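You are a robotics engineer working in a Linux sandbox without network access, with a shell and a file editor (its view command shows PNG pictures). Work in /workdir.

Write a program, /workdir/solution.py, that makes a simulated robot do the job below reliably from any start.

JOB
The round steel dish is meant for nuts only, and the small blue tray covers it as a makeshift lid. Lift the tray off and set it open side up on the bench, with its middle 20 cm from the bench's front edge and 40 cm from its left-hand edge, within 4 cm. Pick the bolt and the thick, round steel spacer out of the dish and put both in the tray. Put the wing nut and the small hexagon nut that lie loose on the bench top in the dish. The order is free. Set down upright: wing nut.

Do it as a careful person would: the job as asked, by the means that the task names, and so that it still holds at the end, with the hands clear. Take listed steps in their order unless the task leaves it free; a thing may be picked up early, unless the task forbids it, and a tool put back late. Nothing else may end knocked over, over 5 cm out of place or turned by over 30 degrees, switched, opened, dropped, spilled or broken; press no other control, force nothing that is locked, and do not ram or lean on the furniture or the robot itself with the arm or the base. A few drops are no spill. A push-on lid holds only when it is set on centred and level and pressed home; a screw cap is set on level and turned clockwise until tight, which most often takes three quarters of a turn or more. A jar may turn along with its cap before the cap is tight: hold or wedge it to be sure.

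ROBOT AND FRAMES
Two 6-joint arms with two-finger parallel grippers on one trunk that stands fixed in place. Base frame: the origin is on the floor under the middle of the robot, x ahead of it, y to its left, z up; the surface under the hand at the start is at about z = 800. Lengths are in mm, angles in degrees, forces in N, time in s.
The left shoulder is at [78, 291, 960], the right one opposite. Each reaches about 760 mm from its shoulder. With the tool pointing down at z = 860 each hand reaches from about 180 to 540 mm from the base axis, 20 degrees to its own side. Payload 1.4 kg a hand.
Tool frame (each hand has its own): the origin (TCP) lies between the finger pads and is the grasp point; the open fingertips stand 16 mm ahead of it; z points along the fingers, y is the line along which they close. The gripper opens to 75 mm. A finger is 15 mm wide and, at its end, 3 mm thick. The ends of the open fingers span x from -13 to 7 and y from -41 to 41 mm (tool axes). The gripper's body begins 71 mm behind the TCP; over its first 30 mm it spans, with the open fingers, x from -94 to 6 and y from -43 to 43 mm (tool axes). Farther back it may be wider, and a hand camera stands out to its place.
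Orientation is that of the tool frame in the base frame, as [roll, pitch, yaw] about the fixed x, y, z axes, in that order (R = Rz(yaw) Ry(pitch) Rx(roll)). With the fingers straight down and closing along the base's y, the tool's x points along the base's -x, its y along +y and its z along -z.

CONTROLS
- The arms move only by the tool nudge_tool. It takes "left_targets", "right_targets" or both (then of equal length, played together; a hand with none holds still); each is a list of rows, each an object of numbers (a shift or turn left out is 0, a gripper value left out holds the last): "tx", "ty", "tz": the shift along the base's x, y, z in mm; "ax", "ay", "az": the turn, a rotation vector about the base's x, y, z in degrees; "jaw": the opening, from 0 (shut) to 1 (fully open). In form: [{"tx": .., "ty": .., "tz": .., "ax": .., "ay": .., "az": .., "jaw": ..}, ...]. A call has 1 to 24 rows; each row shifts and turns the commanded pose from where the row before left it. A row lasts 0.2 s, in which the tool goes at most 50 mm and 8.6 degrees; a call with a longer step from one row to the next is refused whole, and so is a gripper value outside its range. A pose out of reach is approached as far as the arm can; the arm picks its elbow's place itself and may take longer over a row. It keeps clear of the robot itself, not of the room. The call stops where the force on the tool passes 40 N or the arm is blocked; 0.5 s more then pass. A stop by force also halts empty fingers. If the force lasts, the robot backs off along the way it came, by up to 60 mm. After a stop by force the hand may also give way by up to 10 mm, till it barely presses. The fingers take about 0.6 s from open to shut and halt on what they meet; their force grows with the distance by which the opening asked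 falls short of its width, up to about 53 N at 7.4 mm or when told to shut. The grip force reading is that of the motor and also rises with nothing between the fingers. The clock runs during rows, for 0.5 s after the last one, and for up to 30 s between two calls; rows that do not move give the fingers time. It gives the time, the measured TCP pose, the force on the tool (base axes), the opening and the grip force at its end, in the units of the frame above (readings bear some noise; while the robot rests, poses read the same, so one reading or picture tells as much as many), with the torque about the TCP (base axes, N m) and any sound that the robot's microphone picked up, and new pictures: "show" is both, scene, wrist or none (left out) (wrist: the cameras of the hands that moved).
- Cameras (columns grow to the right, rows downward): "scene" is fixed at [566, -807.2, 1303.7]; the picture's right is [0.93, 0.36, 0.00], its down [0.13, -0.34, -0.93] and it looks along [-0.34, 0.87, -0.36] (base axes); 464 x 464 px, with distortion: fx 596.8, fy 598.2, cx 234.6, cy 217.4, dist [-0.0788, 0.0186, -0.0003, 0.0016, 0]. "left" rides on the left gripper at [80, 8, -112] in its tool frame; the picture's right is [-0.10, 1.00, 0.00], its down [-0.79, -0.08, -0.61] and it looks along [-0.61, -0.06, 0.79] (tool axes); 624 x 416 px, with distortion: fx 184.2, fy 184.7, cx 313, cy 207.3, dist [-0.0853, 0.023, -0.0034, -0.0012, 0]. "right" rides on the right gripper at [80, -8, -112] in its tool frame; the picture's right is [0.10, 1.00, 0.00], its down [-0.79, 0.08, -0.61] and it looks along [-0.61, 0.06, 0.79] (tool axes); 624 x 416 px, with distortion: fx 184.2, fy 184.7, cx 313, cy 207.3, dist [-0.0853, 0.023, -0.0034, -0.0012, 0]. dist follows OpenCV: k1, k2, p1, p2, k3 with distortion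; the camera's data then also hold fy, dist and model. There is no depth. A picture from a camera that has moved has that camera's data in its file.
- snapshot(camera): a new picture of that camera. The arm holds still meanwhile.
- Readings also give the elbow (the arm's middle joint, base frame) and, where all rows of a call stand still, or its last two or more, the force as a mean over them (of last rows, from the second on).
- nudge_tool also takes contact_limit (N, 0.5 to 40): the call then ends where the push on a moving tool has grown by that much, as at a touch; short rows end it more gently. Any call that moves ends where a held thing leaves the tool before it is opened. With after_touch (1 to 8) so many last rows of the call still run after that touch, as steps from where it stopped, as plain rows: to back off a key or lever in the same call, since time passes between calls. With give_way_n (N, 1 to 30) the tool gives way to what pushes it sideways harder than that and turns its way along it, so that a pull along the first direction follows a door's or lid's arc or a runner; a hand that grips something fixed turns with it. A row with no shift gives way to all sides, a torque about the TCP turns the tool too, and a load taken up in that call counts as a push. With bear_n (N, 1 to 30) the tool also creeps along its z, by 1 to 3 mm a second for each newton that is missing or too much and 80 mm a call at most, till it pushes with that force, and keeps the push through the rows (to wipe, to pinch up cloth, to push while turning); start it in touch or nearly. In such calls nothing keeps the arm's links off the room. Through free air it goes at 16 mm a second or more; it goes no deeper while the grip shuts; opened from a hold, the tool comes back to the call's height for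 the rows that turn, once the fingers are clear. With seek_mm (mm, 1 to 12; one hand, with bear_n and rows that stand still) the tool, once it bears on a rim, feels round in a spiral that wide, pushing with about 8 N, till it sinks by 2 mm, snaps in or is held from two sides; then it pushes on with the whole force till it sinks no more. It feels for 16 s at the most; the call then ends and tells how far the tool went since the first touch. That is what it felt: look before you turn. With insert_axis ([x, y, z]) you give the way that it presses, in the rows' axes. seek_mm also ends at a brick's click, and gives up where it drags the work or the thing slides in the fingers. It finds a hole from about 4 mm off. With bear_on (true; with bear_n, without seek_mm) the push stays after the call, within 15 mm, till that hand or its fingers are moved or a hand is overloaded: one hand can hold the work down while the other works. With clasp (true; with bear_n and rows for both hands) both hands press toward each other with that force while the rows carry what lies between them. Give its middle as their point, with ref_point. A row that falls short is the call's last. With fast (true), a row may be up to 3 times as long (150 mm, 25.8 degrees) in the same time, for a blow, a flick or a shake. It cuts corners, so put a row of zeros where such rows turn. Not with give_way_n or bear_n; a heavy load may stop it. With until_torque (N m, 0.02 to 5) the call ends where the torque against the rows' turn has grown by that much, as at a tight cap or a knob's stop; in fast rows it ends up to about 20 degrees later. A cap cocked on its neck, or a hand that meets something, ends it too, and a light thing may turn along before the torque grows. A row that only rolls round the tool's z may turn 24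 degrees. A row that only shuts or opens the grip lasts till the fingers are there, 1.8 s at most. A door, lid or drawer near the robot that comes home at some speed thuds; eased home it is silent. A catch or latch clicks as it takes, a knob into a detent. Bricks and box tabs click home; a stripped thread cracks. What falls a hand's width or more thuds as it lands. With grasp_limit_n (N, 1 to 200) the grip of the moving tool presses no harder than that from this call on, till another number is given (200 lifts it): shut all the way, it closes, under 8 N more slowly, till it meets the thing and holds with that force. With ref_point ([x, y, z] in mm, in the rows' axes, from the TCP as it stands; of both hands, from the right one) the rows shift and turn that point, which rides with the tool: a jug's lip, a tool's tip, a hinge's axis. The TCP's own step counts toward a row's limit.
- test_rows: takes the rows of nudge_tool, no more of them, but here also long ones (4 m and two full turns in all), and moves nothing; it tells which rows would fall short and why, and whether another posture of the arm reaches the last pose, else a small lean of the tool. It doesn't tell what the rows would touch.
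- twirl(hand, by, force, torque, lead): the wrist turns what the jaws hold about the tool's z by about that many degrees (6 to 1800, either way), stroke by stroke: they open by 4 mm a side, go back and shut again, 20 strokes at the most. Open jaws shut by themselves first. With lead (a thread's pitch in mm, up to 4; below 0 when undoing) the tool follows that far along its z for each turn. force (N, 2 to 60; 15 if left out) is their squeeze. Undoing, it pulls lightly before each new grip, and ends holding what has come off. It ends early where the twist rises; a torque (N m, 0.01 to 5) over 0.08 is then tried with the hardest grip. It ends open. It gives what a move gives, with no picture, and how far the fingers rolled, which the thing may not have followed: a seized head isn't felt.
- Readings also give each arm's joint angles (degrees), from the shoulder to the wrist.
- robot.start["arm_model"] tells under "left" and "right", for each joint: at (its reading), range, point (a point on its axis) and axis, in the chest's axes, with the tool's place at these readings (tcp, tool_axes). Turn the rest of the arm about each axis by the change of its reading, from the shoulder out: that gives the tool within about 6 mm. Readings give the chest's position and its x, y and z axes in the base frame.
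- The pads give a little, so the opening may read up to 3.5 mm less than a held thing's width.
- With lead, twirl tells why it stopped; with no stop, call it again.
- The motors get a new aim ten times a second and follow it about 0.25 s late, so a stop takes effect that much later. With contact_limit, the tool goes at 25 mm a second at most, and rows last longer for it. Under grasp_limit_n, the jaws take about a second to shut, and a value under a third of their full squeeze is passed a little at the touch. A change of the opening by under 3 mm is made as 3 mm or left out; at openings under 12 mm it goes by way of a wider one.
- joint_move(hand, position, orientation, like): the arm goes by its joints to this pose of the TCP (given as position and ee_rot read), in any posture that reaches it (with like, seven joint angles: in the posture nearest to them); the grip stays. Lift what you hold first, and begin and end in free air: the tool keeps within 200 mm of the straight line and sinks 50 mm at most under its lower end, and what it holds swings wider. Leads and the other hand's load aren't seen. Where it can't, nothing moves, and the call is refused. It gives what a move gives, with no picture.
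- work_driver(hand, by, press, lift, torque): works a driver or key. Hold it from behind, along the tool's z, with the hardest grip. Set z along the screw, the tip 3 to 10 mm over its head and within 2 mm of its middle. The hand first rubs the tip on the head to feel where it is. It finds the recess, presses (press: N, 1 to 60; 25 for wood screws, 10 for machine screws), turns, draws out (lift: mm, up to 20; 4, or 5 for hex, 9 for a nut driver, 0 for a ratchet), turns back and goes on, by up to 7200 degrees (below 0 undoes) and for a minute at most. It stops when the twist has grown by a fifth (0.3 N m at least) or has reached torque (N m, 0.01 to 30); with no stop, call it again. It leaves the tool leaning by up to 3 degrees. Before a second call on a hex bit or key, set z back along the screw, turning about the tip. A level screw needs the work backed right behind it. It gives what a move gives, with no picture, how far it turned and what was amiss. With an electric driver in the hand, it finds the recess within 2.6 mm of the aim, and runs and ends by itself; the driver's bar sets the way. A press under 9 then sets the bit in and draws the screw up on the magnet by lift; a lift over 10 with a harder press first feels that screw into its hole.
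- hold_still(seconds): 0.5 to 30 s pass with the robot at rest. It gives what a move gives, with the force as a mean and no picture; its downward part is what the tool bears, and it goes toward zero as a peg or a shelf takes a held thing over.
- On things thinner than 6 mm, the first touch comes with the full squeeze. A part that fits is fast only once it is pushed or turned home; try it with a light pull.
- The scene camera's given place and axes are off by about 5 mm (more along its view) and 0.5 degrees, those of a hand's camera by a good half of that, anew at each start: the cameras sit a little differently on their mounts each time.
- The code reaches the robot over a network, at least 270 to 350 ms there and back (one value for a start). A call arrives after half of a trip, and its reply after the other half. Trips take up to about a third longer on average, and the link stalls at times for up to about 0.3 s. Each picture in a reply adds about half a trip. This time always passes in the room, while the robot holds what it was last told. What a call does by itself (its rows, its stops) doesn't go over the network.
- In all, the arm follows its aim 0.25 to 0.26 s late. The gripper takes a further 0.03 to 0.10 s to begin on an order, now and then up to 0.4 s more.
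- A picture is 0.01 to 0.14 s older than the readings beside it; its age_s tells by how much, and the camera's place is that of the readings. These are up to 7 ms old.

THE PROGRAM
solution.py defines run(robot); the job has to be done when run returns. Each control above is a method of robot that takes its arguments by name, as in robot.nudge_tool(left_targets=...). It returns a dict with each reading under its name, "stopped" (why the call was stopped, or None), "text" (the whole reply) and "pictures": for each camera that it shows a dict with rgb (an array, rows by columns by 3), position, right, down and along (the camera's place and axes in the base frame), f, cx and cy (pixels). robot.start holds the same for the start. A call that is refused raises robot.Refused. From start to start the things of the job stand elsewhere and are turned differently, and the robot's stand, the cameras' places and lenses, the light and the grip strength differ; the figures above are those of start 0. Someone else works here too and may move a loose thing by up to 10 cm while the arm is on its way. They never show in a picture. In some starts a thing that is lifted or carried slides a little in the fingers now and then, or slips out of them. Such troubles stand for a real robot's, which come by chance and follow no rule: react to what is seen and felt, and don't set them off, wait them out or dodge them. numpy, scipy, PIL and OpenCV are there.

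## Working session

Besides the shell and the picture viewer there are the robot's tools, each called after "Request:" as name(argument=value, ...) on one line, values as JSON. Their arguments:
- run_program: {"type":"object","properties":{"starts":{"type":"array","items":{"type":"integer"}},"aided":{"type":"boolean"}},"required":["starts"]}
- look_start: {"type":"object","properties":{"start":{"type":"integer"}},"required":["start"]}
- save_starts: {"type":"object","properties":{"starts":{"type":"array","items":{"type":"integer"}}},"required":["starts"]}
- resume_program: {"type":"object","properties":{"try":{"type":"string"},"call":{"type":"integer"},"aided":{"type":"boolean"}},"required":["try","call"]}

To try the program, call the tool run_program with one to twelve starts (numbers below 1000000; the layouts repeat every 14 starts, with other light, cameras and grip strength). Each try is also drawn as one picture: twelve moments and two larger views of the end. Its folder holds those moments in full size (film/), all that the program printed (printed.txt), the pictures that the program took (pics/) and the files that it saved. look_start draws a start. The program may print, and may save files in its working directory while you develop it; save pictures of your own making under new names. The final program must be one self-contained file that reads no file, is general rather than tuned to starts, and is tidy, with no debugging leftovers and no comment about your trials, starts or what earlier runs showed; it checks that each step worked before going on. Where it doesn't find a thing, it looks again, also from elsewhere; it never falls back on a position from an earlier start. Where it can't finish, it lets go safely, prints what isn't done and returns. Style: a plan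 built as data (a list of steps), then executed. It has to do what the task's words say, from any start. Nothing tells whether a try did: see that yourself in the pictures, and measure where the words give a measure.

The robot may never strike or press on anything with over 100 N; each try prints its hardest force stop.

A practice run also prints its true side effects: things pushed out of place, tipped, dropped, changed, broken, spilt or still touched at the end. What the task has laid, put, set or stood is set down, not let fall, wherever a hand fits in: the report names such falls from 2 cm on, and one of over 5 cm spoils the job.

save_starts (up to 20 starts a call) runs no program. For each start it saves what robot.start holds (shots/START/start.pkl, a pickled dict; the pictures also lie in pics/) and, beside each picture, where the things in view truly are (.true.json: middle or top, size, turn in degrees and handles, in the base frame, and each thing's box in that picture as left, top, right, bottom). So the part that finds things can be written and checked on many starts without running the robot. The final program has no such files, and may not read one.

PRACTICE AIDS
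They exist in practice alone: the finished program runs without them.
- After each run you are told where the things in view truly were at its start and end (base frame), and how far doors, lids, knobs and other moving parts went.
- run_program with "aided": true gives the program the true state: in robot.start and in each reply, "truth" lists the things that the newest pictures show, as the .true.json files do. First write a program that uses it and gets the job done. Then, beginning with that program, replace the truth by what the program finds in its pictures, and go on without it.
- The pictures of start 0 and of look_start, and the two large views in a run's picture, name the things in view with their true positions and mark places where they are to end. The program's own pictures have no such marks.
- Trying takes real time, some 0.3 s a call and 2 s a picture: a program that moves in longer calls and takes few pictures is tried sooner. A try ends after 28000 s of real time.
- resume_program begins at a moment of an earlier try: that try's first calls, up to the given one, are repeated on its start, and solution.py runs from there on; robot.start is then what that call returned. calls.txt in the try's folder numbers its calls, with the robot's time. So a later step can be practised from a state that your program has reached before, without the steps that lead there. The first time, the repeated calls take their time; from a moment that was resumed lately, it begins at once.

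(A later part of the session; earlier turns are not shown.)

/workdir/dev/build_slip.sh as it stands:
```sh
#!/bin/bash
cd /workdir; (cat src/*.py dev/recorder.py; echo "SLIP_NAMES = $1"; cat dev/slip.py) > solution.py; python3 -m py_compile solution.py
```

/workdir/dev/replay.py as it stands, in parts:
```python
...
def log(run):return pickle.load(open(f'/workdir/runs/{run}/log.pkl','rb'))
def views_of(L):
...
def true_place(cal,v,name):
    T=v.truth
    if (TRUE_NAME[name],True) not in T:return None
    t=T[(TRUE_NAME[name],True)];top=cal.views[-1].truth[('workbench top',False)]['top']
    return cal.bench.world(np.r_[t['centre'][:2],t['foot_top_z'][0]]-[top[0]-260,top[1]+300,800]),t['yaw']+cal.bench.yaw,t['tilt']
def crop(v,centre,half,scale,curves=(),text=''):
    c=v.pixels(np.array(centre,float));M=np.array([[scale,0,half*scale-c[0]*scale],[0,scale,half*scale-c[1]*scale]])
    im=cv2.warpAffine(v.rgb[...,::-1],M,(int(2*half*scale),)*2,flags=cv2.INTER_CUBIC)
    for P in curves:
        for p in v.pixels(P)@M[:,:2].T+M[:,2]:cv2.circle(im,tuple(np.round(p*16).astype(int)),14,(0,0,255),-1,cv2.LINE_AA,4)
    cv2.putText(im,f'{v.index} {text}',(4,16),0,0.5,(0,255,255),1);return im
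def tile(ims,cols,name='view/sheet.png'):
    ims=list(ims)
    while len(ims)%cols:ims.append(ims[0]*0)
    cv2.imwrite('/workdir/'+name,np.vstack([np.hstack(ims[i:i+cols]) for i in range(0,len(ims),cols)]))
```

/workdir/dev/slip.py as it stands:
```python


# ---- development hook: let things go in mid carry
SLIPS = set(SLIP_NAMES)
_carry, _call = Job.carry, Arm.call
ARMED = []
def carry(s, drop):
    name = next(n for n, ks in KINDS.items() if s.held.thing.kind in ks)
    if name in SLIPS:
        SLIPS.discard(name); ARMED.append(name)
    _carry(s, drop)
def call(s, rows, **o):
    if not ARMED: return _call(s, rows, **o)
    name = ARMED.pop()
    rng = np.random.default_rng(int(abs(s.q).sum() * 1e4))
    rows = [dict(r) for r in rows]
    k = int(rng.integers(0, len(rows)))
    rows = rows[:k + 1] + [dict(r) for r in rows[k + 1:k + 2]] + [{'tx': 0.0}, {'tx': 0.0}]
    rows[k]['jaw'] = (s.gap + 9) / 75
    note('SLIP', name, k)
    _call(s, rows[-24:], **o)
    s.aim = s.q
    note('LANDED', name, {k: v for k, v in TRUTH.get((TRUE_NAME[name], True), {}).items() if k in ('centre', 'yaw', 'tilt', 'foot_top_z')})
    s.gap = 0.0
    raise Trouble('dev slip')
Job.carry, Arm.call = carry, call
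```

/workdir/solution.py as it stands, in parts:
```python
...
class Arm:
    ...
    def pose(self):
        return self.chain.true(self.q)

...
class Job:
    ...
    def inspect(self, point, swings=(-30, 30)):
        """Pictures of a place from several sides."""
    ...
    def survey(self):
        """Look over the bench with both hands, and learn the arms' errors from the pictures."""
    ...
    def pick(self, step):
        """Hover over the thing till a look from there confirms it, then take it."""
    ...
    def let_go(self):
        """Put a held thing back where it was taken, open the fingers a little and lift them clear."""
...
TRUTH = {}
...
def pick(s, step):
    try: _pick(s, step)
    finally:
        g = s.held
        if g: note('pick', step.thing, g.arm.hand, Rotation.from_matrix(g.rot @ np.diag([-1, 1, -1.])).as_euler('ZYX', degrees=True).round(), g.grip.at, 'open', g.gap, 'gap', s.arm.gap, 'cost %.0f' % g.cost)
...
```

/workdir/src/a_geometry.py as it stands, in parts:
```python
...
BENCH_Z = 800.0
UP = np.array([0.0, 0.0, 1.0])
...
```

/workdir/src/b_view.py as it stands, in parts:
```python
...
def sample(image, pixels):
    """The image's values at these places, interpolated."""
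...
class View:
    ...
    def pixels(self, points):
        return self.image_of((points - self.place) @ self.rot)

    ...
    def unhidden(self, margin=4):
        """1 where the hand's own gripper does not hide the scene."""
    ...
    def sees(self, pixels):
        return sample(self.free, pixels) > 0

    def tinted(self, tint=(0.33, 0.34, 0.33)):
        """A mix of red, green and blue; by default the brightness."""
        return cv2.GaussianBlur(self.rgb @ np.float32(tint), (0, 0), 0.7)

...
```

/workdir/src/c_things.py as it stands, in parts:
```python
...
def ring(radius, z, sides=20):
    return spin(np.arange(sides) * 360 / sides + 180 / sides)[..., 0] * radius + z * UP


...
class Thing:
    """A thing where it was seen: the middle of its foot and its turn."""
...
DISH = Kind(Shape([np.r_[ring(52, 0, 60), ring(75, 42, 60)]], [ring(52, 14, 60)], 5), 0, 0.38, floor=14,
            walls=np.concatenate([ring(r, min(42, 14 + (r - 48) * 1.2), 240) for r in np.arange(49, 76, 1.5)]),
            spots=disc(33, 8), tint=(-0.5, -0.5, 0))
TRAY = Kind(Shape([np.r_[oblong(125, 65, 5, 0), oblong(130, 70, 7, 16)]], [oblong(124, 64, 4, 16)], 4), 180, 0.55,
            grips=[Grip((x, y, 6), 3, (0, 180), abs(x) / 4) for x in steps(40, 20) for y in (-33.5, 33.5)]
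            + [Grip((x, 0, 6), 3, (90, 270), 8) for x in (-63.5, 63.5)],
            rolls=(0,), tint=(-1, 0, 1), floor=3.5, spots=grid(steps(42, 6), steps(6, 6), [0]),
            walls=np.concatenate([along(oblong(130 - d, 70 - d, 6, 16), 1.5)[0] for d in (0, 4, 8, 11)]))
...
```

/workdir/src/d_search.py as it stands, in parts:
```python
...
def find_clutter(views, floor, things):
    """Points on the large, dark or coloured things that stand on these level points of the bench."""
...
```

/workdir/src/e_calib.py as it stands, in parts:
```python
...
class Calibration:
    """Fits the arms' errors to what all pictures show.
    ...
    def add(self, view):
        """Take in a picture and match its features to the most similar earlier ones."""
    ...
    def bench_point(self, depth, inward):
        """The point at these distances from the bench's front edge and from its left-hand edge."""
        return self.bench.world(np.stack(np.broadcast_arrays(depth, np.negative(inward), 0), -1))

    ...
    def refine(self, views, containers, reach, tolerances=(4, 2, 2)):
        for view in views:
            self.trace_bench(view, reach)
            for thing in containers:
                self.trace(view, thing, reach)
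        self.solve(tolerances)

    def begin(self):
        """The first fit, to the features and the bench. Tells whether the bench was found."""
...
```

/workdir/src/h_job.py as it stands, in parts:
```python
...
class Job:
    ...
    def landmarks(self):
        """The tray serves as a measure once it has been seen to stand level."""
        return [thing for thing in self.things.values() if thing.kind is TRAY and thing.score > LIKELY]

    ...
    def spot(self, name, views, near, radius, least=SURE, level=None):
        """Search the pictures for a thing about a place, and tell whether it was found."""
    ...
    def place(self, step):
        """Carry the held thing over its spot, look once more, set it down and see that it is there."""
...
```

View /workdir/view/sheet.png

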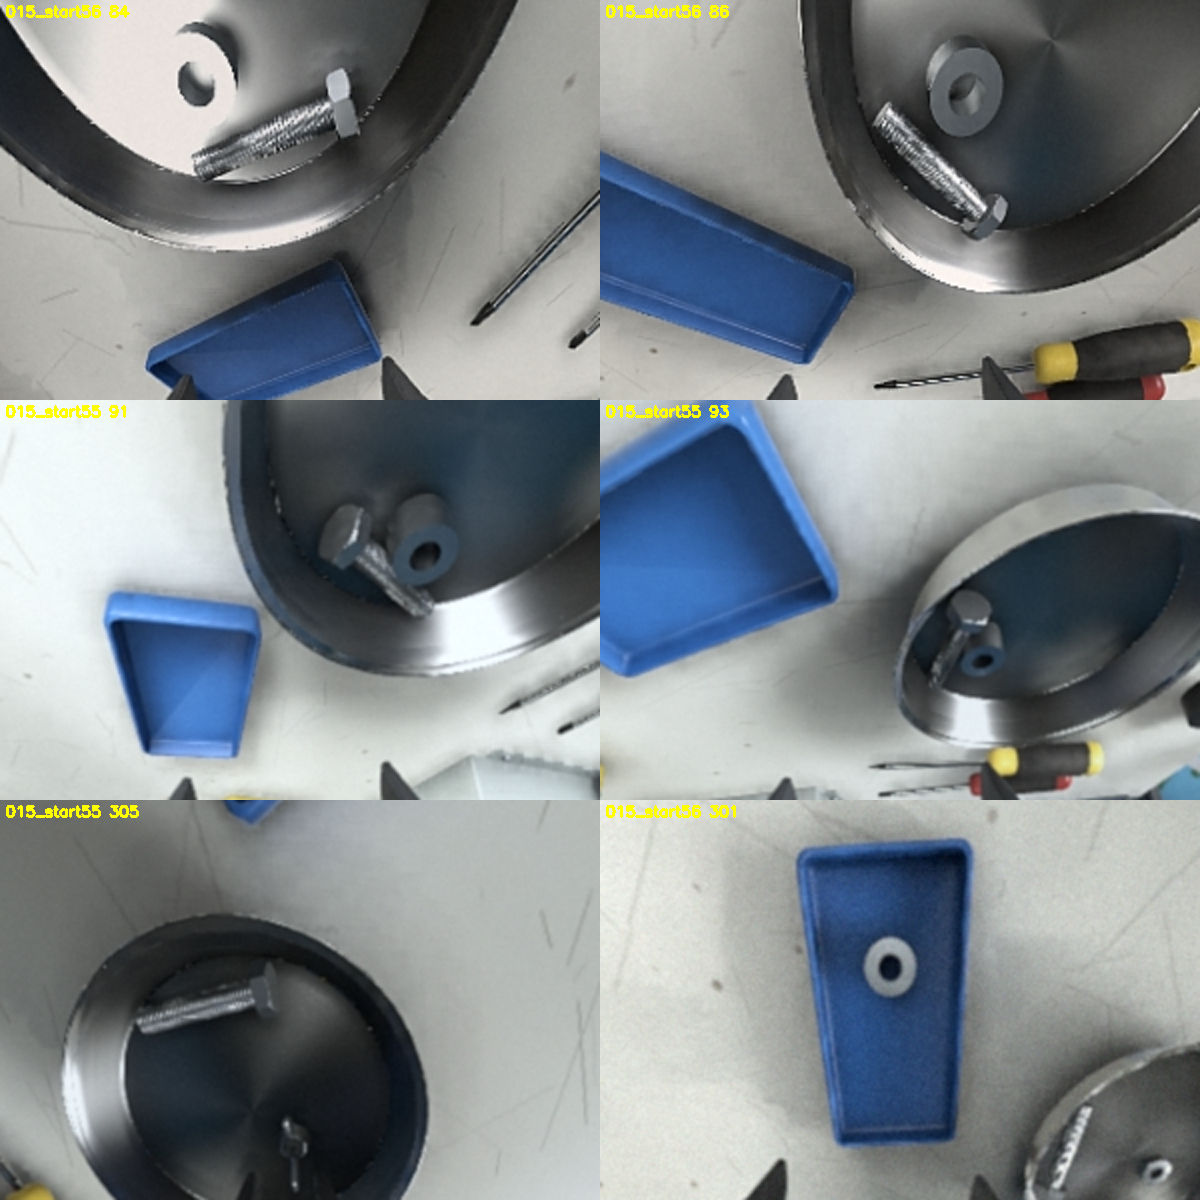

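```bash
cd /workdir/dev; export OMP_NUM_THREADS=1 OPENBLAS_NUM_THREADS=1; cat t_surv.py | head -40; cat > prep.py <<'E'
"""Calibrate all views of runs; cache poses in view/RUN.cal (small)."""
import sys
from replay import *
class Fake:
    def __init__(s,start):s.start=start
def prep(run):
    L=log(run);ch,views=views_of(L);job=Job(Fake(L[0][2]));cal=job.calibration=Calibration(list(ch.values()))
    first=next(i for i,x in enumerate(L) if x[0]=='note' and 'spot tray' in str(x[2][0]) and 'NOT' not in x[2][0])
    sv=[v for v in views if v.index<first]
    for v in sv:cal.add(v)
    assert cal.begin();job.spot('tray',sv,cal.bench_point(235,300),450,.4)
    for reach,tol in((10,(20,10,5,5)),(5,(4,2,2)),(3,(4,2,2))):cal.refine(sv,job.landmarks(),reach,tol)
    dish=Thing(DISH,job.things['tray'].place*[1,1,0]+BENCH_Z*UP,0.)
    floor=cal.bench_point(*np.meshgrid(np.arange(6.,480,3),np.arange(6.,700,3)));clutter=find_clutter(sv,floor,[dish,job.things['tray']])
    lm=job.landmarks()
    for v in views[len(sv):][:45]:
        cal.add(v);p=true_place(cal,v,'tray')
        if p is None or p[2]>2:lm=[]
        elif not lm or np.linalg.norm(lm[0].place-p[0])>8:lm=[Thing(TRAY,p[0],p[1],1)]
        cal.refine([v],lm,6,(5,4));cal.refine([v],lm,3,(3,2))
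    pickle.dump(dict(poses={v.index:(v.rot,v.place) for v in cal.views},shift={h:c.mount_shift for h,c in ch.items()},errors={h:c.errors for h,c in ch.items()},bench=(cal.bench.place,cal.bench.yaw),clutter=clutter),open(f'/workdir/view/{run}.cal','wb'))
def load(run):
    L=log(run);C=pickle.load(open(f'/workdir/view/{run}.cal','rb'));ch,views=views_of(L);job=Job(Fake(L[0][2]));cal=job.calibration
    for a in job.arms:a.chain=ch[a.hand];a.chain.mount_shift=C['shift'][a.hand];a.chain.errors=C['errors'][a.hand]
    cal.chains=list(ch.values());cal.views=[v for v in views if v.index in C['poses']];cal.bench=Thing(None,*C['bench']);job.clutter=C['clutter']
    for v in cal.views:v.rot,v.place=C['poses'][v.index];v.free=v.unhidden(2.5)
    return L,job,cal
if __name__=='__main__':
    for run in sys.argv[1:]:
        t=time.time();prep(run);print(run,time.time()-t)
E
(python3 prep.py 015_start5{0,1,2,3} > /tmp/p1.txt 2>&1 &  python3 prep.py 015_start5{4,5,6,7} > /tmp/p2.txt 2>&1; wait); cat /tmp/p1.txt /tmp/p2.txt
```

```text
# replay the survey of the real Job on a log
from replay import *
import replay
from multiprocessing import Pool
class Fake:
    class Refused(Exception):pass
    def __init__(s,L):s.start=L[0][2];s.L=[x for x in L[1:] if x[0]!='note'];s.i=0;s.last=s.start
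    def nudge_tool(s,**k):
        while s.L[s.i][0]!='snapshot':s.last=s.L[s.i][2];s.i+=1
        return s.last
    def snapshot(s,camera):s.nudge_tool();s.i+=1;return s.L[s.i-1][2]
def one(run):
    L=log(run);f=Fake(L);job=Job(f);t0=time.time();job.survey();cal=job.calibration;T={}
    for n,k,r in L[:50]:
        if n!='note':
            for t in r.get('truth',[]):T.setdefault((t['name'],'centre' in t),t)
    for v in cal.views:v.truth=T
    out=run+' %.0fs'%(time.time()-t0)
    for n,t in job.things.items():out+=' | %s %.2f %s'%(n[:4],t.score,(t.place-true_place(cal,cal.views[0],n)[0])[:2].round(1))
    xs,ys=np.arange(150.,850,2),np.arange(-500.,360,2)
    im=np.dstack([np.nan_to_num(middle_layer(overhead(cal.views,[v.rgb[...,c].astype(np.float32) for v in cal.views],xs,ys,805))) for c in(2,1,0)]).astype(np.uint8)
    for p in job.clutter[np.argsort(job.clutter[:,2])]:im[int((p[0]-150)/2),int((p[1]+500)/2)]=(0,int(min(255,(p[2]-800)*5)),255)
    return out,im[::-1,::-1]
if __name__=='__main__':
    with Pool(2) as p:R=p.map(one,sys.argv[1:] or RUNS[:12],1)
    for r in R:print(r[0])
    tile([r[1] for r in R],4)
015_start50 17.62562584877014
015_start51 18.779752016067505
015_start52 27.01756262779236
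015_start53 27.514710664749146
015_start54 27.575643062591553
015_start55 29.355648517608643
015_start56 26.061992645263672
015_start57 26.620925188064575
```

```bash
cd /workdir/dev; export OMP_NUM_THREADS=1 OPENBLAS_NUM_THREADS=1; cat > t_floor.py <<'E'
from prep import *
rows=[]
for run in ('015_start50','015_start52','015_start55','015_start56','015_start57'):
    L,job,cal=load(run)
    for v in cal.views[12:]:
        p=true_place(cal,v,'dish')
        if p is None:continue
        p=p[0]
        if np.linalg.norm((v.place-p)[:2])>60 or v.place[2]>1010:continue
        g=v.tinted();out=[]
        for z in (14,42):
            R=np.arange(44,70,.5) if z==14 else np.arange(68,80,.5)
            px=v.pixels(p+np.array([ring(r,z,120) for r in R]));ok=v.sees(px).all(0)
            e=np.abs(np.diff(sample(g,px),axis=0))[:,ok].clip(0,15).mean(1)
            out.append(R[e.argmax()]+.25)
        print(run,v.index,(v.place-p).round(),out)
E
python3 t_floor.py 2>&1 | grep -v Warn | head -40
```

```text
  e=np.abs(np.diff(sample(g,px),axis=0))[:,ok].clip(0,15).mean(1)
  ret = um.true_divide(
015_start52 235 [-36. -28. 167.] [np.float64(62.75), np.float64(74.25)]
015_start52 256 [-42.   8. 170.] [np.float64(63.75), np.float64(76.25)]
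015_start56 62 [ -1.  16. 204.] [np.float64(61.75), np.float64(73.75)]
015_start56 64 [-16.   9. 207.] [np.float64(62.25), np.float64(73.75)]
015_start56 84 [ 15.   4. 164.] [np.float64(62.25), np.float64(74.75)]
015_start56 91 [ 42.  -3. 174.] [np.float64(62.25), np.float64(72.75)]
015_start56 93 [-15. -57. 171.] [np.float64(61.25), np.float64(73.25)]
015_start56 110 [ 31. -11. 203.] [np.float64(63.75), np.float64(75.75)]
015_start56 112 [ -8.  -8. 197.] [np.float64(61.75), np.float64(73.75)]
015_start56 114 [ -8. -42. 197.] [np.float64(61.75), np.float64(73.75)]
015_start56 132 [  6. -45. 165.] [np.float64(44.25), np.float64(73.25)]
015_start56 143 [-29. -33. 158.] [np.float64(62.75), np.float64(74.25)]
015_start56 179 [-25.  11. 209.] [np.float64(62.25), np.float64(74.25)]
015_start56 181 [-41.   1. 208.] [np.float64(62.25), np.float64(73.75)]
015_start56 211 [  1.  17. 210.] [np.float64(61.75), np.float64(73.75)]
015_start56 213 [-15.   9. 206.] [np.float64(62.25), np.float64(72.75)]
015_start57 139 [-21. -56. 194.] [np.float64(63.75), np.float64(74.75)]
015_start57 154 [-40.  29. 154.] [np.float64(44.25), np.float64(73.25)]
015_start57 207 [-10.  53. 155.] [np.float64(64.25), np.float64(75.75)]
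```

```bash
cd /workdir && cat > dev/tray_only.py <<'E'


def work(s, plan):
    s.survey()
    try:
        s.pick(plan[0]); s.place(plan[0])
    except Trouble as t:
        below = s.arm.pose()[1] * [1, 1, 0] + BENCH_Z * UP
        s.let_go()
        s.inspect(below); s.inspect(s.things['dish'].place, (-50, 0, 50))
        print(TRUTH['fuse tray', True], TRUTH.get(('fuse tray', False)), TRUTH['steel parts dish', True]['centre'])
Job.work = work
E
dev/build_slip.sh "['tray']"; cat dev/tray_only.py >> solution.py; python3 -m py_compile solution.py
```

```text
(no output)
```

Request:
run_program(starts=[58,59,60,61,62,63,64,65,66,67], aided=true)

```text
start 58: the program ran to its end; ended at 133 s after 63 calls; force stops 0; side effects: fuse tray was let fall 4 cm into its place; picture: runs/016_start58/film.png
truly, at the start (base frame, mm): fuse tray middle [424.0, 20.0, 850.0], turned -90.0 degrees; workbench top top [500.0, -40.0, 800.0], turned -90.0 degrees; fuse tray top [424.0, 20.0, 845.0], turned -90.0 degrees; steel spacer middle [424.0, -10.0, 821.0], turned -90.0 degrees; wing nut middle [316.0, 159.0, 810.0], turned 37.0 degrees; nut middle [368.0, 199.0, 804.0], turned 146.0 degrees; steel parts dish middle [424.0, 20.0, 821.0], turned -90.0 degrees; insulating tape middle [524.0, 190.0, 809.0], turned -90.0 degrees; flat screwdriver middle [589.0, 10.0, 815.0], turned -94.0 degrees; cross screwdriver middle [644.0, 0.0, 815.0], turned -82.0 degrees; sponge middle [550.0, -350.0, 816.0]
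truly, at the end (base frame, mm): fuse tray middle [433.0, -143.0, 808.0], turned -16.0 degrees; workbench top top [500.0, -40.0, 800.0], turned -90.0 degrees; bolt middle [424.0, 40.0, 823.0], turned -90.0 degrees; fuse tray top [433.0, -143.0, 803.0], turned -16.0 degrees; steel spacer middle [424.0, -10.0, 821.0], turned -90.0 degrees; wing nut middle [316.0, 159.0, 810.0], turned 37.0 degrees; nut dish top [424.0, 20.0, 814.0], turned -90.0 degrees; nut middle [368.0, 199.0, 804.0], turned 146.0 degrees; sponge middle [550.0, -350.0, 816.0]; mains lead plug middle [583.0, -450.0, 825.0], turned -90.0 degrees; insulating tape middle [524.0, 190.0, 809.0], turned -90.0 degrees; bench socket knob middle [620.0, -525.0, 832.0], turned to 45.0 degrees (shut -45.0, open 45.0); spare breaker middle [719.0, 420.0, 1065.0], turned -90.0 degrees; spare breaker middle [719.0, 480.0, 1065.0], turned -90.0 degrees; steel parts dish middle [424.0, 20.0, 821.0], turned -90.0 degrees; spare breaker middle [719.0, 540.0, 1065.0], turned -90.0 degrees
truly, parts that move: third spare breaker switch turns from 0 (shut) to 76 (open) degrees: -0 at the start, -0 to -0 on the way, -0 at the end; second spare breaker switch turns from 0 (shut) to 76 (open) degrees: -0 at the start, -0 to -0 on the way, -0 at the end; bench socket knob turns from -45 (shut) to 45 (open) degrees: 45 at the start, 45 to 45 on the way, 45 at the end; fan start button slides from 0 (shut) to 4 (open) mm: -0 at the start, -0 to -0 on the way, -0 at the end; fan stop button slides from 0 (shut) to 4 (open) mm: -0 at the start, -0 to -0 on the way, -0 at the end; heater dial turns from 0 (shut) to 270 (open) degrees: 0 at the start, 0 to 0 on the way, 0 at the end
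{'name': 'fuse tray', 'centre': [433.0, -143.0, 808.0], 'size': [130.0, 70.0, 16.0], 'yaw': -16.0, 'tilt': 0, 'foot_top_z': [800.0, 816.0]} {'name': 'fuse tray', 'top': [433.0, -143.0, 803.0], 'size': [120.0, 60.0], 'yaw': -16.0} [424.0, 20.0, 821.0]
Not done: the tray onto the bench; the bolt into the tray; the spacer into the tray; the hexagon nut into the dish; the wing nut into the dish

start 59: the program ran to its end; ended at 138 s after 66 calls; force stops 0; side effects: none; picture: runs/016_start59/film.png
truly, at the start (base frame, mm): fuse tray middle [434.0, 20.0, 850.0], turned -90.0 degrees; workbench top top [550.0, -40.0, 800.0], turned -90.0 degrees; bolt middle [434.0, 40.0, 823.0], turned -90.0 degrees; fuse tray top [434.0, 20.0, 845.0], turned -90.0 degrees; steel spacer middle [434.0, -10.0, 821.0], turned -90.0 degrees; wing nut middle [354.0, 183.0, 810.0], turned 170.0 degrees; nut middle [368.0, 124.0, 804.0], turned -126.0 degrees; steel parts dish middle [434.0, 20.0, 821.0], turned -90.0 degrees; insulating tape middle [534.0, 190.0, 809.0], turned -90.0 degrees; flat screwdriver middle [599.0, 10.0, 815.0], turned -94.0 degrees; sponge middle [600.0, -350.0, 816.0]; cross screwdriver middle [654.0, 0.0, 815.0], turned -82.0 degrees
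truly, at the end (base frame, mm): fuse tray middle [457.0, -25.0, 848.0], turned -89.0 degrees; workbench top top [550.0, -40.0, 800.0], turned -90.0 degrees; bolt middle [435.0, 40.0, 823.0], turned -90.0 degrees; fuse tray top [457.0, -26.0, 843.0], turned -89.0 degrees; steel spacer middle [435.0, -10.0, 821.0], turned -90.0 degrees; wing nut middle [354.0, 183.0, 810.0], turned 170.0 degrees; nut dish top [435.0, 20.0, 814.0], turned -90.0 degrees; nut middle [368.0, 124.0, 804.0], turned -126.0 degrees; sponge middle [600.0, -350.0, 816.0]; mains lead plug middle [633.0, -450.0, 825.0], turned -90.0 degrees; insulating tape middle [534.0, 190.0, 809.0], turned -90.0 degrees; bench socket knob middle [670.0, -525.0, 832.0], turned to 45.0 degrees (shut -45.0, open 45.0)
truly, parts that move: bench socket knob turns from -45 (shut) to 45 (open) degrees: 45 at the start, 45 to 45 on the way, 45 at the end; fan start button slides from 0 (shut) to 4 (open) mm: -0 at the start, -0 to -0 on the way, -0 at the end; fan stop button slides from 0 (shut) to 4 (open) mm: -0 at the start, -0 to -0 on the way, -0 at the end
{'name': 'fuse tray', 'centre': [457.0, -25.0, 848.0], 'size': [130.0, 70.0, 16.0], 'yaw': -89.0, 'tilt': 12, 'foot_top_z': [825.0, 871.0]} {'name': 'fuse tray', 'top': [457.0, -26.0, 843.0], 'size': [120.0, 60.0], 'yaw': -89.0} [435.0, 20.0, 821.0]
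Not done: the tray onto the bench; the bolt into the tray; the spacer into the tray; the hexagon nut into the dish; the wing nut into the dish

start 60: the program ran to its end; ended at 134 s after 63 calls; force stops 0; side effects: none; picture: runs/016_start60/film.png
truly, at the start (base frame, mm): fuse tray middle [373.0, 20.0, 850.0], turned -90.0 degrees; workbench top top [450.0, -40.0, 800.0], turned -90.0 degrees; bolt middle [373.0, 40.0, 823.0], turned -90.0 degrees; fuse tray top [373.0, 20.0, 845.0], turned -90.0 degrees; steel spacer middle [373.0, -10.0, 821.0], turned -90.0 degrees; wing nut middle [227.0, 156.0, 810.0], turned -154.0 degrees; nut dish top [373.0, 20.0, 814.0], turned -90.0 degrees; nut middle [255.0, 200.0, 804.0], turned -24.0 degrees; steel parts dish middle [373.0, 20.0, 821.0], turned -90.0 degrees; insulating tape middle [473.0, 190.0, 809.0], turned -90.0 degrees; flat screwdriver middle [538.0, 10.0, 815.0], turned -94.0 degrees; cross screwdriver middle [593.0, 0.0, 815.0], turned -82.0 degrees; sponge middle [500.0, -350.0, 816.0]
truly, at the end (base frame, mm): fuse tray middle [388.0, -26.0, 847.0], turned -89.0 degrees; workbench top top [450.0, -40.0, 800.0], turned -90.0 degrees; bolt middle [373.0, 40.0, 823.0], turned -90.0 degrees; fuse tray top [388.0, -27.0, 843.0], turned -89.0 degrees; steel spacer middle [373.0, -10.0, 821.0], turned -90.0 degrees; wing nut middle [227.0, 156.0, 810.0], turned -154.0 degrees; nut dish top [373.0, 20.0, 814.0], turned -90.0 degrees; nut middle [255.0, 200.0, 804.0], turned -24.0 degrees; sponge middle [500.0, -350.0, 816.0]; mains lead plug middle [533.0, -450.0, 825.0], turned -90.0 degrees; bench socket knob middle [570.0, -525.0, 832.0], turned to 45.0 degrees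 (shut -45.0, open 45.0); insulating tape middle [473.0, 190.0, 809.0], turned -90.0 degrees; spare breaker middle [669.0, 420.0, 1065.0], turned -90.0 degrees; spare breaker middle [669.0, 480.0, 1065.0], turned -90.0 degrees; spare breaker middle [669.0, 540.0, 1065.0], turned -90.0 degrees; spare breaker middle [669.0, 600.0, 1065.0], turned -90.0 degrees
truly, parts that move: third spare breaker switch turns from 0 (shut) to 76 (open) degrees: -0 at the start, -0 to -0 on the way, -0 at the end; second spare breaker switch turns from 0 (shut) to 76 (open) degrees: -0 at the start, -0 to -0 on the way, -0 at the end; bench socket knob turns from -45 (shut) to 45 (open) degrees: 45 at the start, 45 to 45 on the way, 45 at the end; fourth spare breaker switch turns from 0 (shut) to 76 (open) degrees: -0 at the start, -0 to -0 on the way, -0 at the end; fuse test button slides from 0 (shut) to 4 (open) mm: -0 at the start, -0 to -0 on the way, -0 at the end; fan start button slides from 0 (shut) to 4 (open) mm: -0 at the start, -0 to -0 on the way, -0 at the end; fan stop button slides from 0 (shut) to 4 (open) mm: -0 at the start, -0 to -0 on the way, -0 at the end; heater dial turns from 0 (shut) to 270 (open) degrees: 0 at the start, 0 to 0 on the way, 0 at the end
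{'name': 'fuse tray', 'centre': [388.0, -26.0, 847.0], 'size': [130.0, 70.0, 16.0], 'yaw': -89.0, 'tilt': 12, 'foot_top_z': [825.0, 870.0]} {'name': 'fuse tray', 'top': [388.0, -27.0, 843.0], 'size': [120.0, 60.0], 'yaw': -89.0} [373.0, 20.0, 821.0]
Not done: the tray onto the bench; the bolt into the tray; the spacer into the tray; the hexagon nut into the dish; the wing nut into the dish

start 61: the program ran to its end; ended at 134 s after 66 calls; force stops 0; side effects: none; picture: runs/016_start61/film.png
truly, at the start (base frame, mm): fuse tray middle [512.0, 20.0, 850.0], turned -90.0 degrees; workbench top top [500.0, -40.0, 800.0], turned -90.0 degrees; bolt middle [512.0, 40.0, 823.0], turned -90.0 degrees; fuse tray top [512.0, 20.0, 845.0], turned -90.0 degrees; steel spacer middle [512.0, -10.0, 821.0], turned -90.0 degrees; wing nut middle [432.0, 167.0, 810.0], turned -31.0 degrees; nut dish top [512.0, 20.0, 814.0], turned -90.0 degrees; nut middle [493.0, 187.0, 804.0], turned -149.0 degrees; steel parts dish middle [512.0, 20.0, 821.0], turned -90.0 degrees; sponge middle [550.0, -350.0, 816.0]; insulating tape middle [612.0, 190.0, 809.0], turned -90.0 degrees; flat screwdriver middle [677.0, 10.0, 815.0], turned -94.0 degrees
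truly, at the end (base frame, mm): fuse tray middle [498.0, -27.0, 848.0], turned -90.0 degrees; workbench top top [500.0, -40.0, 800.0], turned -90.0 degrees; bolt middle [512.0, 40.0, 823.0], turned -90.0 degrees; fuse tray top [498.0, -28.0, 843.0], turned -90.0 degrees; wing nut middle [432.0, 167.0, 810.0], turned -31.0 degrees; nut dish top [512.0, 20.0, 814.0], turned -90.0 degrees; nut middle [493.0, 187.0, 804.0], turned -149.0 degrees; sponge middle [550.0, -350.0, 816.0]; mains lead plug middle [583.0, -450.0, 825.0], turned -90.0 degrees; bench socket knob middle [620.0, -525.0, 832.0], turned to 45.0 degrees (shut -45.0, open 45.0); spare breaker middle [719.0, 420.0, 1065.0], turned -90.0 degrees; insulating tape middle [612.0, 190.0, 809.0], turned -90.0 degrees; spare breaker middle [719.0, 480.0, 1065.0], turned -90.0 degrees; spare breaker middle [719.0, 540.0, 1065.0], turned -90.0 degrees; mains lead connector middle [528.0, -756.0, 810.0], turned 0.0 degrees
truly, parts that move: third spare breaker switch turns from 0 (shut) to 76 (open) degrees: -0 at the start, -0 to -0 on the way, -0 at the end; second spare breaker switch turns from 0 (shut) to 76 (open) degrees: -0 at the start, -0 to -0 on the way, -0 at the end; bench socket knob turns from -45 (shut) to 45 (open) degrees: 45 at the start, 45 to 45 on the way, 45 at the end; fan start button slides from 0 (shut) to 4 (open) mm: -0 at the start, -0 to -0 on the way, -0 at the end; fan stop button slides from 0 (shut) to 4 (open) mm: -0 at the start, -0 to -0 on the way, -0 at the end; heater dial turns from 0 (shut) to 270 (open) degrees: 0 at the start, 0 to 0 on the way, 0 at the end
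{'name': 'fuse tray', 'centre': [498.0, -27.0, 848.0], 'size': [130.0, 70.0, 16.0], 'yaw': -90.0, 'tilt': 12, 'foot_top_z': [825.0, 870.0]} {'name': 'fuse tray', 'top': [498.0, -28.0, 843.0], 'size': [120.0, 60.0], 'yaw': -90.0} [512.0, 20.0, 821.0]
Not done: the tray onto the bench; the bolt into the tray; the spacer into the tray; the hexagon nut into the dish; the wing nut into the dish

start 62: the program ran to its end; ended at 134 s after 66 calls; force stops 0; side effects: fuse tray was dropped, not set down; fuse tray was let fall 5 cm into its place; picture: runs/016_start62/film.png
truly, at the start (base frame, mm): fuse tray middle [371.0, 70.0, 850.0], turned -90.0 degrees; workbench top top [450.0, 10.0, 800.0], turned -90.0 degrees; fuse tray top [371.0, 70.0, 845.0], turned -90.0 degrees; steel spacer middle [371.0, 40.0, 821.0], turned -90.0 degrees; wing nut middle [262.0, 103.0, 810.0], turned -23.0 degrees; nut dish top [371.0, 70.0, 814.0], turned -90.0 degrees; nut middle [473.0, 125.0, 804.0], turned 106.0 degrees; steel parts dish middle [371.0, 70.0, 821.0], turned -90.0 degrees; insulating tape middle [471.0, 240.0, 809.0], turned -90.0 degrees; flat screwdriver middle [536.0, 60.0, 815.0], turned -94.0 degrees; cross screwdriver middle [591.0, 50.0, 815.0], turned -82.0 degrees; sponge middle [500.0, -300.0, 816.0]
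truly, at the end (base frame, mm): fuse tray middle [404.0, -69.0, 808.0], turned -132.0 degrees; workbench top top [450.0, 10.0, 800.0], turned -90.0 degrees; bolt middle [371.0, 90.0, 823.0], turned -90.0 degrees; fuse tray top [404.0, -69.0, 803.0], turned -132.0 degrees; steel spacer middle [371.0, 40.0, 821.0], turned -90.0 degrees; wing nut middle [262.0, 103.0, 810.0], turned -23.0 degrees; nut dish top [371.0, 70.0, 814.0], turned -90.0 degrees; nut middle [473.0, 125.0, 804.0], turned 106.0 degrees; mains lead plug middle [533.0, -400.0, 825.0], turned -90.0 degrees; sponge middle [500.0, -300.0, 816.0]; insulating tape middle [471.0, 240.0, 809.0], turned -90.0 degrees; bench socket knob middle [570.0, -475.0, 832.0], turned to 45.0 degrees (shut -45.0, open 45.0); spare breaker middle [669.0, 470.0, 1065.0], turned -90.0 degrees; spare breaker middle [669.0, 530.0, 1065.0], turned -90.0 degrees; steel parts dish middle [371.0, 70.0, 821.0], turned -90.0 degrees; fuse test button middle [698.0, -450.0, 876.0], slid to -0.0 (shut 0.0, open 4.0)
truly, parts that move: third spare breaker switch turns from 0 (shut) to 76 (open) degrees: -0 at the start, -0 to -0 on the way, -0 at the end; second spare breaker switch turns from 0 (shut) to 76 (open) degrees: -0 at the start, -0 to -0 on the way, -0 at the end; bench socket knob turns from -45 (shut) to 45 (open) degrees: 45 at the start, 45 to 45 on the way, 45 at the end; fuse test button slides from 0 (shut) to 4 (open) mm: -0 at the start, -0 to -0 on the way, -0 at the end; fan start button slides from 0 (shut) to 4 (open) mm: -0 at the start, -0 to -0 on the way, -0 at the end; top middle parts cabinet drawer slides from 0 (shut) to 125 (open) mm: 0 at the start, 0 to 0 on the way, 0 at the end; bottom middle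 parts cabinet drawer slides from 0 (shut) to 125 (open) mm: 0 at the start, 0 to 0 on the way, 0 at the end; fan stop button slides from 0 (shut) to 4 (open) mm: -0 at the start, -0 to -0 on the way, -0 at the end
{'name': 'fuse tray', 'centre': [404.0, -69.0, 808.0], 'size': [130.0, 70.0, 16.0], 'yaw': -132.0, 'tilt': 0, 'foot_top_z': [800.0, 816.0]} {'name': 'fuse tray', 'top': [404.0, -69.0, 803.0], 'size': [120.0, 60.0], 'yaw': -132.0} [371.0, 70.0, 821.0]
Not done: the tray onto the bench; the bolt into the tray; the spacer into the tray; the hexagon nut into the dish; the wing nut into the dish

start 63: the program ran to its end; ended at 130 s after 63 calls; force stops 0; side effects: none; picture: runs/016_start63/film.png
truly, at the start (base frame, mm): fuse tray middle [403.0, 20.0, 850.0], turned -90.0 degrees; workbench top top [550.0, -40.0, 800.0], turned -90.0 degrees; bolt middle [403.0, 40.0, 823.0], turned -90.0 degrees; fuse tray top [403.0, 20.0, 845.0], turned -90.0 degrees; wing nut middle [418.0, 199.0, 810.0], turned 177.0 degrees; nut dish top [403.0, 20.0, 814.0], turned -90.0 degrees; nut middle [387.0, 166.0, 804.0], turned -84.0 degrees; steel parts dish middle [403.0, 20.0, 821.0], turned -90.0 degrees; insulating tape middle [503.0, 190.0, 809.0], turned -90.0 degrees; flat screwdriver middle [568.0, 10.0, 815.0], turned -94.0 degrees; cross screwdriver middle [623.0, 0.0, 815.0], turned -82.0 degrees
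truly, at the end (base frame, mm): fuse tray middle [403.0, 20.0, 850.0], turned -90.0 degrees; workbench top top [550.0, -40.0, 800.0], turned -90.0 degrees; fuse tray top [403.0, 20.0, 845.0], turned -90.0 degrees; steel spacer middle [403.0, -10.0, 821.0], turned -90.0 degrees; wing nut middle [418.0, 199.0, 810.0], turned 177.0 degrees; nut dish top [403.0, 20.0, 814.0], turned -90.0 degrees; nut middle [387.0, 166.0, 804.0], turned -84.0 degrees; sponge middle [600.0, -350.0, 816.0]; insulating tape middle [503.0, 190.0, 809.0], turned -90.0 degrees; mains lead plug middle [633.0, -450.0, 825.0], turned -90.0 degrees; bench socket knob middle [670.0, -525.0, 832.0], turned to 45.0 degrees (shut -45.0, open 45.0); steel parts dish middle [403.0, 20.0, 821.0], turned -90.0 degrees
truly, parts that move: bench socket knob turns from -45 (shut) to 45 (open) degrees: 45 at the start, 45 to 45 on the way, 45 at the end; fan start button slides from 0 (shut) to 4 (open) mm: -0 at the start, -0 to -0 on the way, -0 at the end; fan stop button slides from 0 (shut) to 4 (open) mm: -0 at the start, -0 to -0 on the way, -0 at the end; heater dial turns from 0 (shut) to 270 (open) degrees: 0 at the start, 0 to 0 on the way, 0 at the end
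{'name': 'fuse tray', 'centre': [403.0, 20.0, 850.0], 'size': [130.0, 70.0, 16.0], 'yaw': -90.0, 'tilt': 0, 'foot_top_z': [842.0, 858.0]} {'name': 'fuse tray', 'top': [403.0, 20.0, 845.0], 'size': [120.0, 60.0], 'yaw': -90.0} [403.0, 20.0, 821.0]
Not done: the tray onto the bench; the bolt into the tray; the spacer into the tray; the hexagon nut into the dish; the wing nut into the dish

start 64: the program ran to its end; ended at 125 s after 63 calls; force stops 0; side effects: none; picture: runs/016_start64/film.png
truly, at the start (base frame, mm): fuse tray middle [519.0, 20.0, 850.0], turned -90.0 degrees; workbench top top [500.0, -40.0, 800.0], turned -90.0 degrees; fuse tray top [519.0, 20.0, 845.0], turned -90.0 degrees; steel spacer middle [519.0, -10.0, 821.0], turned -90.0 degrees; wing nut middle [377.0, 76.0, 810.0], turned 73.0 degrees; nut dish top [519.0, 20.0, 814.0], turned -90.0 degrees; nut middle [433.0, 211.0, 804.0], turned 78.0 degrees; steel parts dish middle [519.0, 20.0, 821.0], turned -90.0 degrees; insulating tape middle [619.0, 190.0, 809.0], turned -90.0 degrees; sponge middle [550.0, -350.0, 816.0]
truly, at the end (base frame, mm): fuse tray middle [519.0, 18.0, 850.0], turned -90.0 degrees; workbench top top [500.0, -40.0, 800.0], turned -90.0 degrees; fuse tray top [519.0, 18.0, 845.0], turned -90.0 degrees; steel spacer middle [519.0, -10.0, 821.0], turned -90.0 degrees; wing nut middle [377.0, 76.0, 810.0], turned 73.0 degrees; nut dish top [519.0, 21.0, 814.0], turned -90.0 degrees; nut middle [433.0, 211.0, 804.0], turned 78.0 degrees; sponge middle [550.0, -350.0, 816.0]; mains lead plug middle [583.0, -450.0, 825.0], turned -90.0 degrees; bench socket knob middle [620.0, -525.0, 832.0], turned to 45.0 degrees (shut -45.0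, open 45.0); spare breaker middle [719.0, 420.0, 1065.0], turned -90.0 degrees; spare breaker middle [719.0, 480.0, 1065.0], turned -90.0 degrees; insulating tape middle [619.0, 190.0, 809.0], turned -90.0 degrees; spare breaker middle [719.0, 540.0, 1065.0], turned -90.0 degrees; mains lead connector middle [528.0, -756.0, 810.0], turned 0.0 degrees
truly, parts that move: third spare breaker switch turns from 0 (shut) to 76 (open) degrees: -0 at the start, -0 to -0 on the way, -0 at the end; second spare breaker switch turns from 0 (shut) to 76 (open) degrees: -0 at the start, -0 to -0 on the way, -0 at the end; bench socket knob turns from -45 (shut) to 45 (open) degrees: 45 at the start, 45 to 45 on the way, 45 at the end; fan start button slides from 0 (shut) to 4 (open) mm: -0 at the start, -0 to -0 on the way, -0 at the end; top left parts cabinet drawer slides from 0 (shut) to 125 (open) mm: 0 at the start, 0 to 0 on the way, 0 at the end; fan stop button slides from 0 (shut) to 4 (open) mm: -0 at the start, -0 to -0 on the way, -0 at the end; heater dial turns from 0 (shut) to 270 (open) degrees: 0 at the start, 0 to 0 on the way, 0 at the end; bottom middle parts cabinet drawer slides from 0 (shut) to 125 (open) mm: 0 at the start, 0 to 0 on the way, 0 at the end
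{'name': 'fuse tray', 'centre': [519.0, 18.0, 850.0], 'size': [130.0, 70.0, 16.0], 'yaw': -90.0, 'tilt': 0, 'foot_top_z': [842.0, 858.0]} {'name': 'fuse tray', 'top': [519.0, 18.0, 845.0], 'size': [120.0, 60.0], 'yaw': -90.0} [519.0, 21.0, 821.0]
Not done: the tray onto the bench; the bolt into the tray; the spacer into the tray; the hexagon nut into the dish; the wing nut into the dish

start 65: the program ran to its end; ended at 130 s after 63 calls; force stops 0; side effects: none; picture: runs/016_start65/film.png
truly, at the start (base frame, mm): fuse tray middle [460.0, 5.0, 850.0], turned -90.0 degrees; workbench top top [500.0, -90.0, 800.0], turned -90.0 degrees; bolt middle [460.0, 25.0, 823.0], turned -90.0 degrees; fuse tray top [460.0, 5.0, 845.0], turned -90.0 degrees; steel spacer middle [460.0, -25.0, 821.0], turned -90.0 degrees; wing nut middle [294.0, 110.0, 810.0], turned -82.0 degrees; nut dish top [460.0, 5.0, 814.0], turned -90.0 degrees; nut middle [505.0, 112.0, 804.0], turned -112.0 degrees; steel parts dish middle [460.0, 5.0, 821.0], turned -90.0 degrees; insulating tape middle [560.0, 175.0, 809.0], turned -90.0 degrees; flat screwdriver middle [625.0, -5.0, 815.0], turned -94.0 degrees; cross screwdriver middle [680.0, -15.0, 815.0], turned -82.0 degrees
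truly, at the end (base frame, mm): fuse tray middle [466.0, -59.0, 850.0], turned -90.0 degrees; workbench top top [500.0, -90.0, 800.0], turned -90.0 degrees; bolt middle [460.0, 25.0, 823.0], turned -90.0 degrees; fuse tray top [466.0, -59.0, 845.0], turned -90.0 degrees; steel spacer middle [460.0, -25.0, 821.0], turned -90.0 degrees; wing nut middle [294.0, 110.0, 810.0], turned -82.0 degrees; nut dish top [460.0, 5.0, 814.0], turned -90.0 degrees; nut middle [505.0, 112.0, 804.0], turned -112.0 degrees; sponge middle [550.0, -400.0, 816.0]; mains lead plug middle [583.0, -500.0, 825.0], turned -90.0 degrees; bench socket knob middle [620.0, -575.0, 832.0], turned to 45.0 degrees (shut -45.0, open 45.0); insulating tape middle [560.0, 175.0, 809.0], turned -90.0 degrees; spare breaker middle [718.0, 430.0, 1065.0], turned -90.0 degrees; spare breaker middle [718.0, 370.0, 1065.0], turned -90.0 degrees; spare breaker middle [718.0, 490.0, 1065.0], turned -90.0 degrees; spare breaker middle [718.0, 550.0, 1065.0], turned -90.0 degrees
truly, parts that move: third spare breaker switch turns from 0 (shut) to 76 (open) degrees: -0 at the start, -0 to -0 on the way, -0 at the end; fourth spare breaker switch turns from 0 (shut) to 76 (open) degrees: -0 at the start, -0 to -0 on the way, -0 at the end; second spare breaker switch turns from 0 (shut) to 76 (open) degrees: -0 at the start, -0 to -0 on the way, -0 at the end; bench socket knob turns from -45 (shut) to 45 (open) degrees: 45 at the start, 45 to 45 on the way, 45 at the end; fan start button slides from 0 (shut) to 4 (open) mm: -0 at the start, -0 to -0 on the way, -0 at the end; fan stop button slides from 0 (shut) to 4 (open) mm: -0 at the start, -0 to -0 on the way, -0 at the end; heater dial turns from 0 (shut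) to 270 (open) degrees: 0 at the start, 0 to 0 on the way, 0 at the end
{'name': 'fuse tray', 'centre': [466.0, -59.0, 850.0], 'size': [130.0, 70.0, 16.0], 'yaw': -90.0, 'tilt': 0, 'foot_top_z': [842.0, 858.0]} {'name': 'fuse tray', 'top': [466.0, -59.0, 845.0], 'size': [120.0, 60.0], 'yaw': -90.0} [460.0, 5.0, 821.0]
Not done: the tray onto the bench; the bolt into the tray; the spacer into the tray; the hexagon nut into the dish; the wing nut into the dish

start 66: the program ran to its end; ended at 135 s after 66 calls; force stops 0; side effects: fuse tray was let fall 4 cm into its place; picture: runs/016_start66/film.png
truly, at the start (base frame, mm): fuse tray middle [456.0, 20.0, 850.0], turned -90.0 degrees; workbench top top [600.0, -40.0, 800.0], turned -90.0 degrees; fuse tray top [456.0, 20.0, 845.0], turned -90.0 degrees; wing nut middle [380.0, 177.0, 810.0], turned 180.0 degrees; nut dish top [456.0, 20.0, 814.0], turned -90.0 degrees; nut middle [472.0, 168.0, 804.0], turned -47.0 degrees; steel parts dish middle [456.0, 20.0, 821.0], turned -90.0 degrees; insulating tape middle [556.0, 190.0, 809.0], turned -90.0 degrees; flat screwdriver middle [621.0, 10.0, 815.0], turned -94.0 degrees; cross screwdriver middle [676.0, 0.0, 815.0], turned -82.0 degrees
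truly, at the end (base frame, mm): fuse tray middle [531.0, -119.0, 808.0], turned -91.0 degrees; workbench top top [600.0, -40.0, 800.0], turned -90.0 degrees; bolt middle [456.0, 40.0, 823.0], turned -90.0 degrees; fuse tray top [531.0, -119.0, 803.0], turned -91.0 degrees; steel spacer middle [456.0, -10.0, 821.0], turned -90.0 degrees; wing nut middle [380.0, 177.0, 810.0], turned 180.0 degrees; nut dish top [456.0, 20.0, 814.0], turned -90.0 degrees; nut middle [472.0, 168.0, 804.0], turned -47.0 degrees; insulating tape middle [556.0, 190.0, 809.0], turned -90.0 degrees; sponge middle [650.0, -350.0, 816.0]; mains lead plug middle [683.0, -450.0, 825.0], turned -90.0 degrees; steel parts dish middle [456.0, 20.0, 821.0], turned -90.0 degrees
truly, parts that move: fan start button slides from 0 (shut) to 4 (open) mm: -0 at the start, -0 to -0 on the way, -0 at the end; fan stop button slides from 0 (shut) to 4 (open) mm: -0 at the start, -0 to -0 on the way, -0 at the end; heater dial turns from 0 (shut) to 270 (open) degrees: 0 at the start, 0 to 0 on the way, 0 at the end
{'name': 'fuse tray', 'centre': [531.0, -119.0, 808.0], 'size': [130.0, 70.0, 16.0], 'yaw': -91.0, 'tilt': 0, 'foot_top_z': [800.0, 816.0]} {'name': 'fuse tray', 'top': [531.0, -119.0, 803.0], 'size': [120.0, 60.0], 'yaw': -91.0} [456.0, 20.0, 821.0]
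Not done: the tray onto the bench; the bolt into the tray; the spacer into the tray; the hexagon nut into the dish; the wing nut into the dish

start 67: the program ran to its end; ended at 133 s after 66 calls; force stops 0; side effects: fuse tray was let fall 4 cm into its place; picture: runs/016_start67/film.png
truly, at the start (base frame, mm): fuse tray middle [476.0, 20.0, 850.0], turned -90.0 degrees; workbench top top [450.0, -40.0, 800.0], turned -90.0 degrees; fuse tray top [476.0, 20.0, 845.0], turned -90.0 degrees; steel spacer middle [476.0, -10.0, 821.0], turned -90.0 degrees; wing nut middle [324.0, 199.0, 810.0], turned 86.0 degrees; nut middle [404.0, 199.0, 804.0], turned -117.0 degrees; steel parts dish middle [476.0, 20.0, 821.0], turned -90.0 degrees; sponge middle [500.0, -350.0, 816.0]; insulating tape middle [576.0, 190.0, 809.0], turned -90.0 degrees; flat screwdriver middle [641.0, 10.0, 815.0], turned -94.0 degrees; fan start button middle [698.0, -205.0, 876.0], slid to -0.0 (shut 0.0, open 4.0); mains lead plug middle [533.0, -450.0, 825.0], turned -90.0 degrees; fan stop button middle [698.0, -265.0, 876.0], slid to -0.0 (shut 0.0, open 4.0)
truly, at the end (base frame, mm): fuse tray middle [447.0, -85.0, 835.0], turned -103.0 degrees; workbench top top [450.0, -40.0, 800.0], turned -90.0 degrees; bolt middle [476.0, 40.0, 823.0], turned -90.0 degrees; fuse tray top [447.0, -83.0, 830.0], turned -103.0 degrees; steel spacer middle [476.0, -10.0, 821.0], turned -90.0 degrees; wing nut middle [324.0, 199.0, 810.0], turned 86.0 degrees; nut dish top [476.0, 20.0, 814.0], turned -90.0 degrees; nut middle [404.0, 199.0, 804.0], turned -117.0 degrees; sponge middle [500.0, -350.0, 816.0]; mains lead plug middle [533.0, -450.0, 825.0], turned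 -90.0 degrees; bench socket knob middle [570.0, -525.0, 832.0], turned to 45.0 degrees (shut -45.0, open 45.0); spare breaker middle [669.0, 420.0, 1065.0], turned -90.0 degrees; spare breaker middle [669.0, 480.0, 1065.0], turned -90.0 degrees; spare breaker middle [669.0, 540.0, 1065.0], turned -90.0 degrees; insulating tape middle [576.0, 190.0, 809.0], turned -90.0 degrees; spare breaker middle [669.0, 600.0, 1065.0], turned -90.0 degrees
truly, parts that move: fan start button slides from 0 (shut) to 4 (open) mm: -0 at the start, -0 to -0 on the way, -0 at the end; fan stop button slides from 0 (shut) to 4 (open) mm: -0 at the start, -0 to -0 on the way, -0 at the end; third spare breaker switch turns from 0 (shut) to 76 (open) degrees: -0 at the start, -0 to -0 on the way, -0 at the end; second spare breaker switch turns from 0 (shut) to 76 (open) degrees: -0 at the start, -0 to -0 on the way, -0 at the end; first spare breaker switch turns from 0 (shut) to 76 (open) degrees: -0 at the start, -0 to -0 on the way, -0 at the end; bench socket knob turns from -45 (shut) to 45 (open) degrees: 45 at the start, 45 to 45 on the way, 45 at the end; fuse test button slides from 0 (shut) to 4 (open) mm: -0 at the start, -0 to -0 on the way, -0 at the end; heater dial turns from 0 (shut) to 270 (open) degrees: 0 at the start, 0 to 0 on the way, 0 at the end
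{'name': 'fuse tray', 'centre': [447.0, -85.0, 835.0], 'size': [130.0, 70.0, 16.0], 'yaw': -103.0, 'tilt': 25, 'foot_top_z': [800.0, 869.0]} {'name': 'fuse tray', 'top': [447.0, -83.0, 830.0], 'size': [120.0, 60.0], 'yaw': -103.0} [476.0, 20.0, 821.0]
Not done: the tray onto the bench; the bolt into the tray; the spacer into the tray; the hexagon nut into the dish; the wing nut into the dish
```

```bash
cd /workdir/dev; export OMP_NUM_THREADS=1 OPENBLAS_NUM_THREADS=1; cp -r ../src ../old/src_v3
(python3 prep.py 016_start{58,59,60,61,62} > /tmp/p1.txt 2>&1 &  python3 prep.py 016_start{63,64,65,66,67} > /tmp/p2.txt 2>&1; wait); cat /tmp/p1.txt /tmp/p2.txt | grep -v '^016'
cat > t_base.py <<'E'
from prep import *
ims=[]
for run in ('015_start50','015_start52','015_start55','015_start56','015_start57','015_start51'):
    L,job,cal=load(run);best=[]
    for v in cal.views[12:]:
        p=true_place(cal,v,'dish')
        if p is None:continue
        p=p[0];d=np.linalg.norm((v.place-p)[:2])
        if d>150 and v.sees(v.pixels(p+ring(60,10))).all():best.append((np.linalg.norm(v.place-p)-1.2*d,v.index,v,p))
    for _,_,v,p in sorted(best,key=lambda b:b[:2])[:2]:
        ims.append(crop(v,p+[0,0,20],55,4,[p+ring(57,0,40),p+ring(75,42,40),p+ring(62,14,40)],run))
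tile(ims[:9],3)
E
python3 t_base.py
```

```text
(no output)
```

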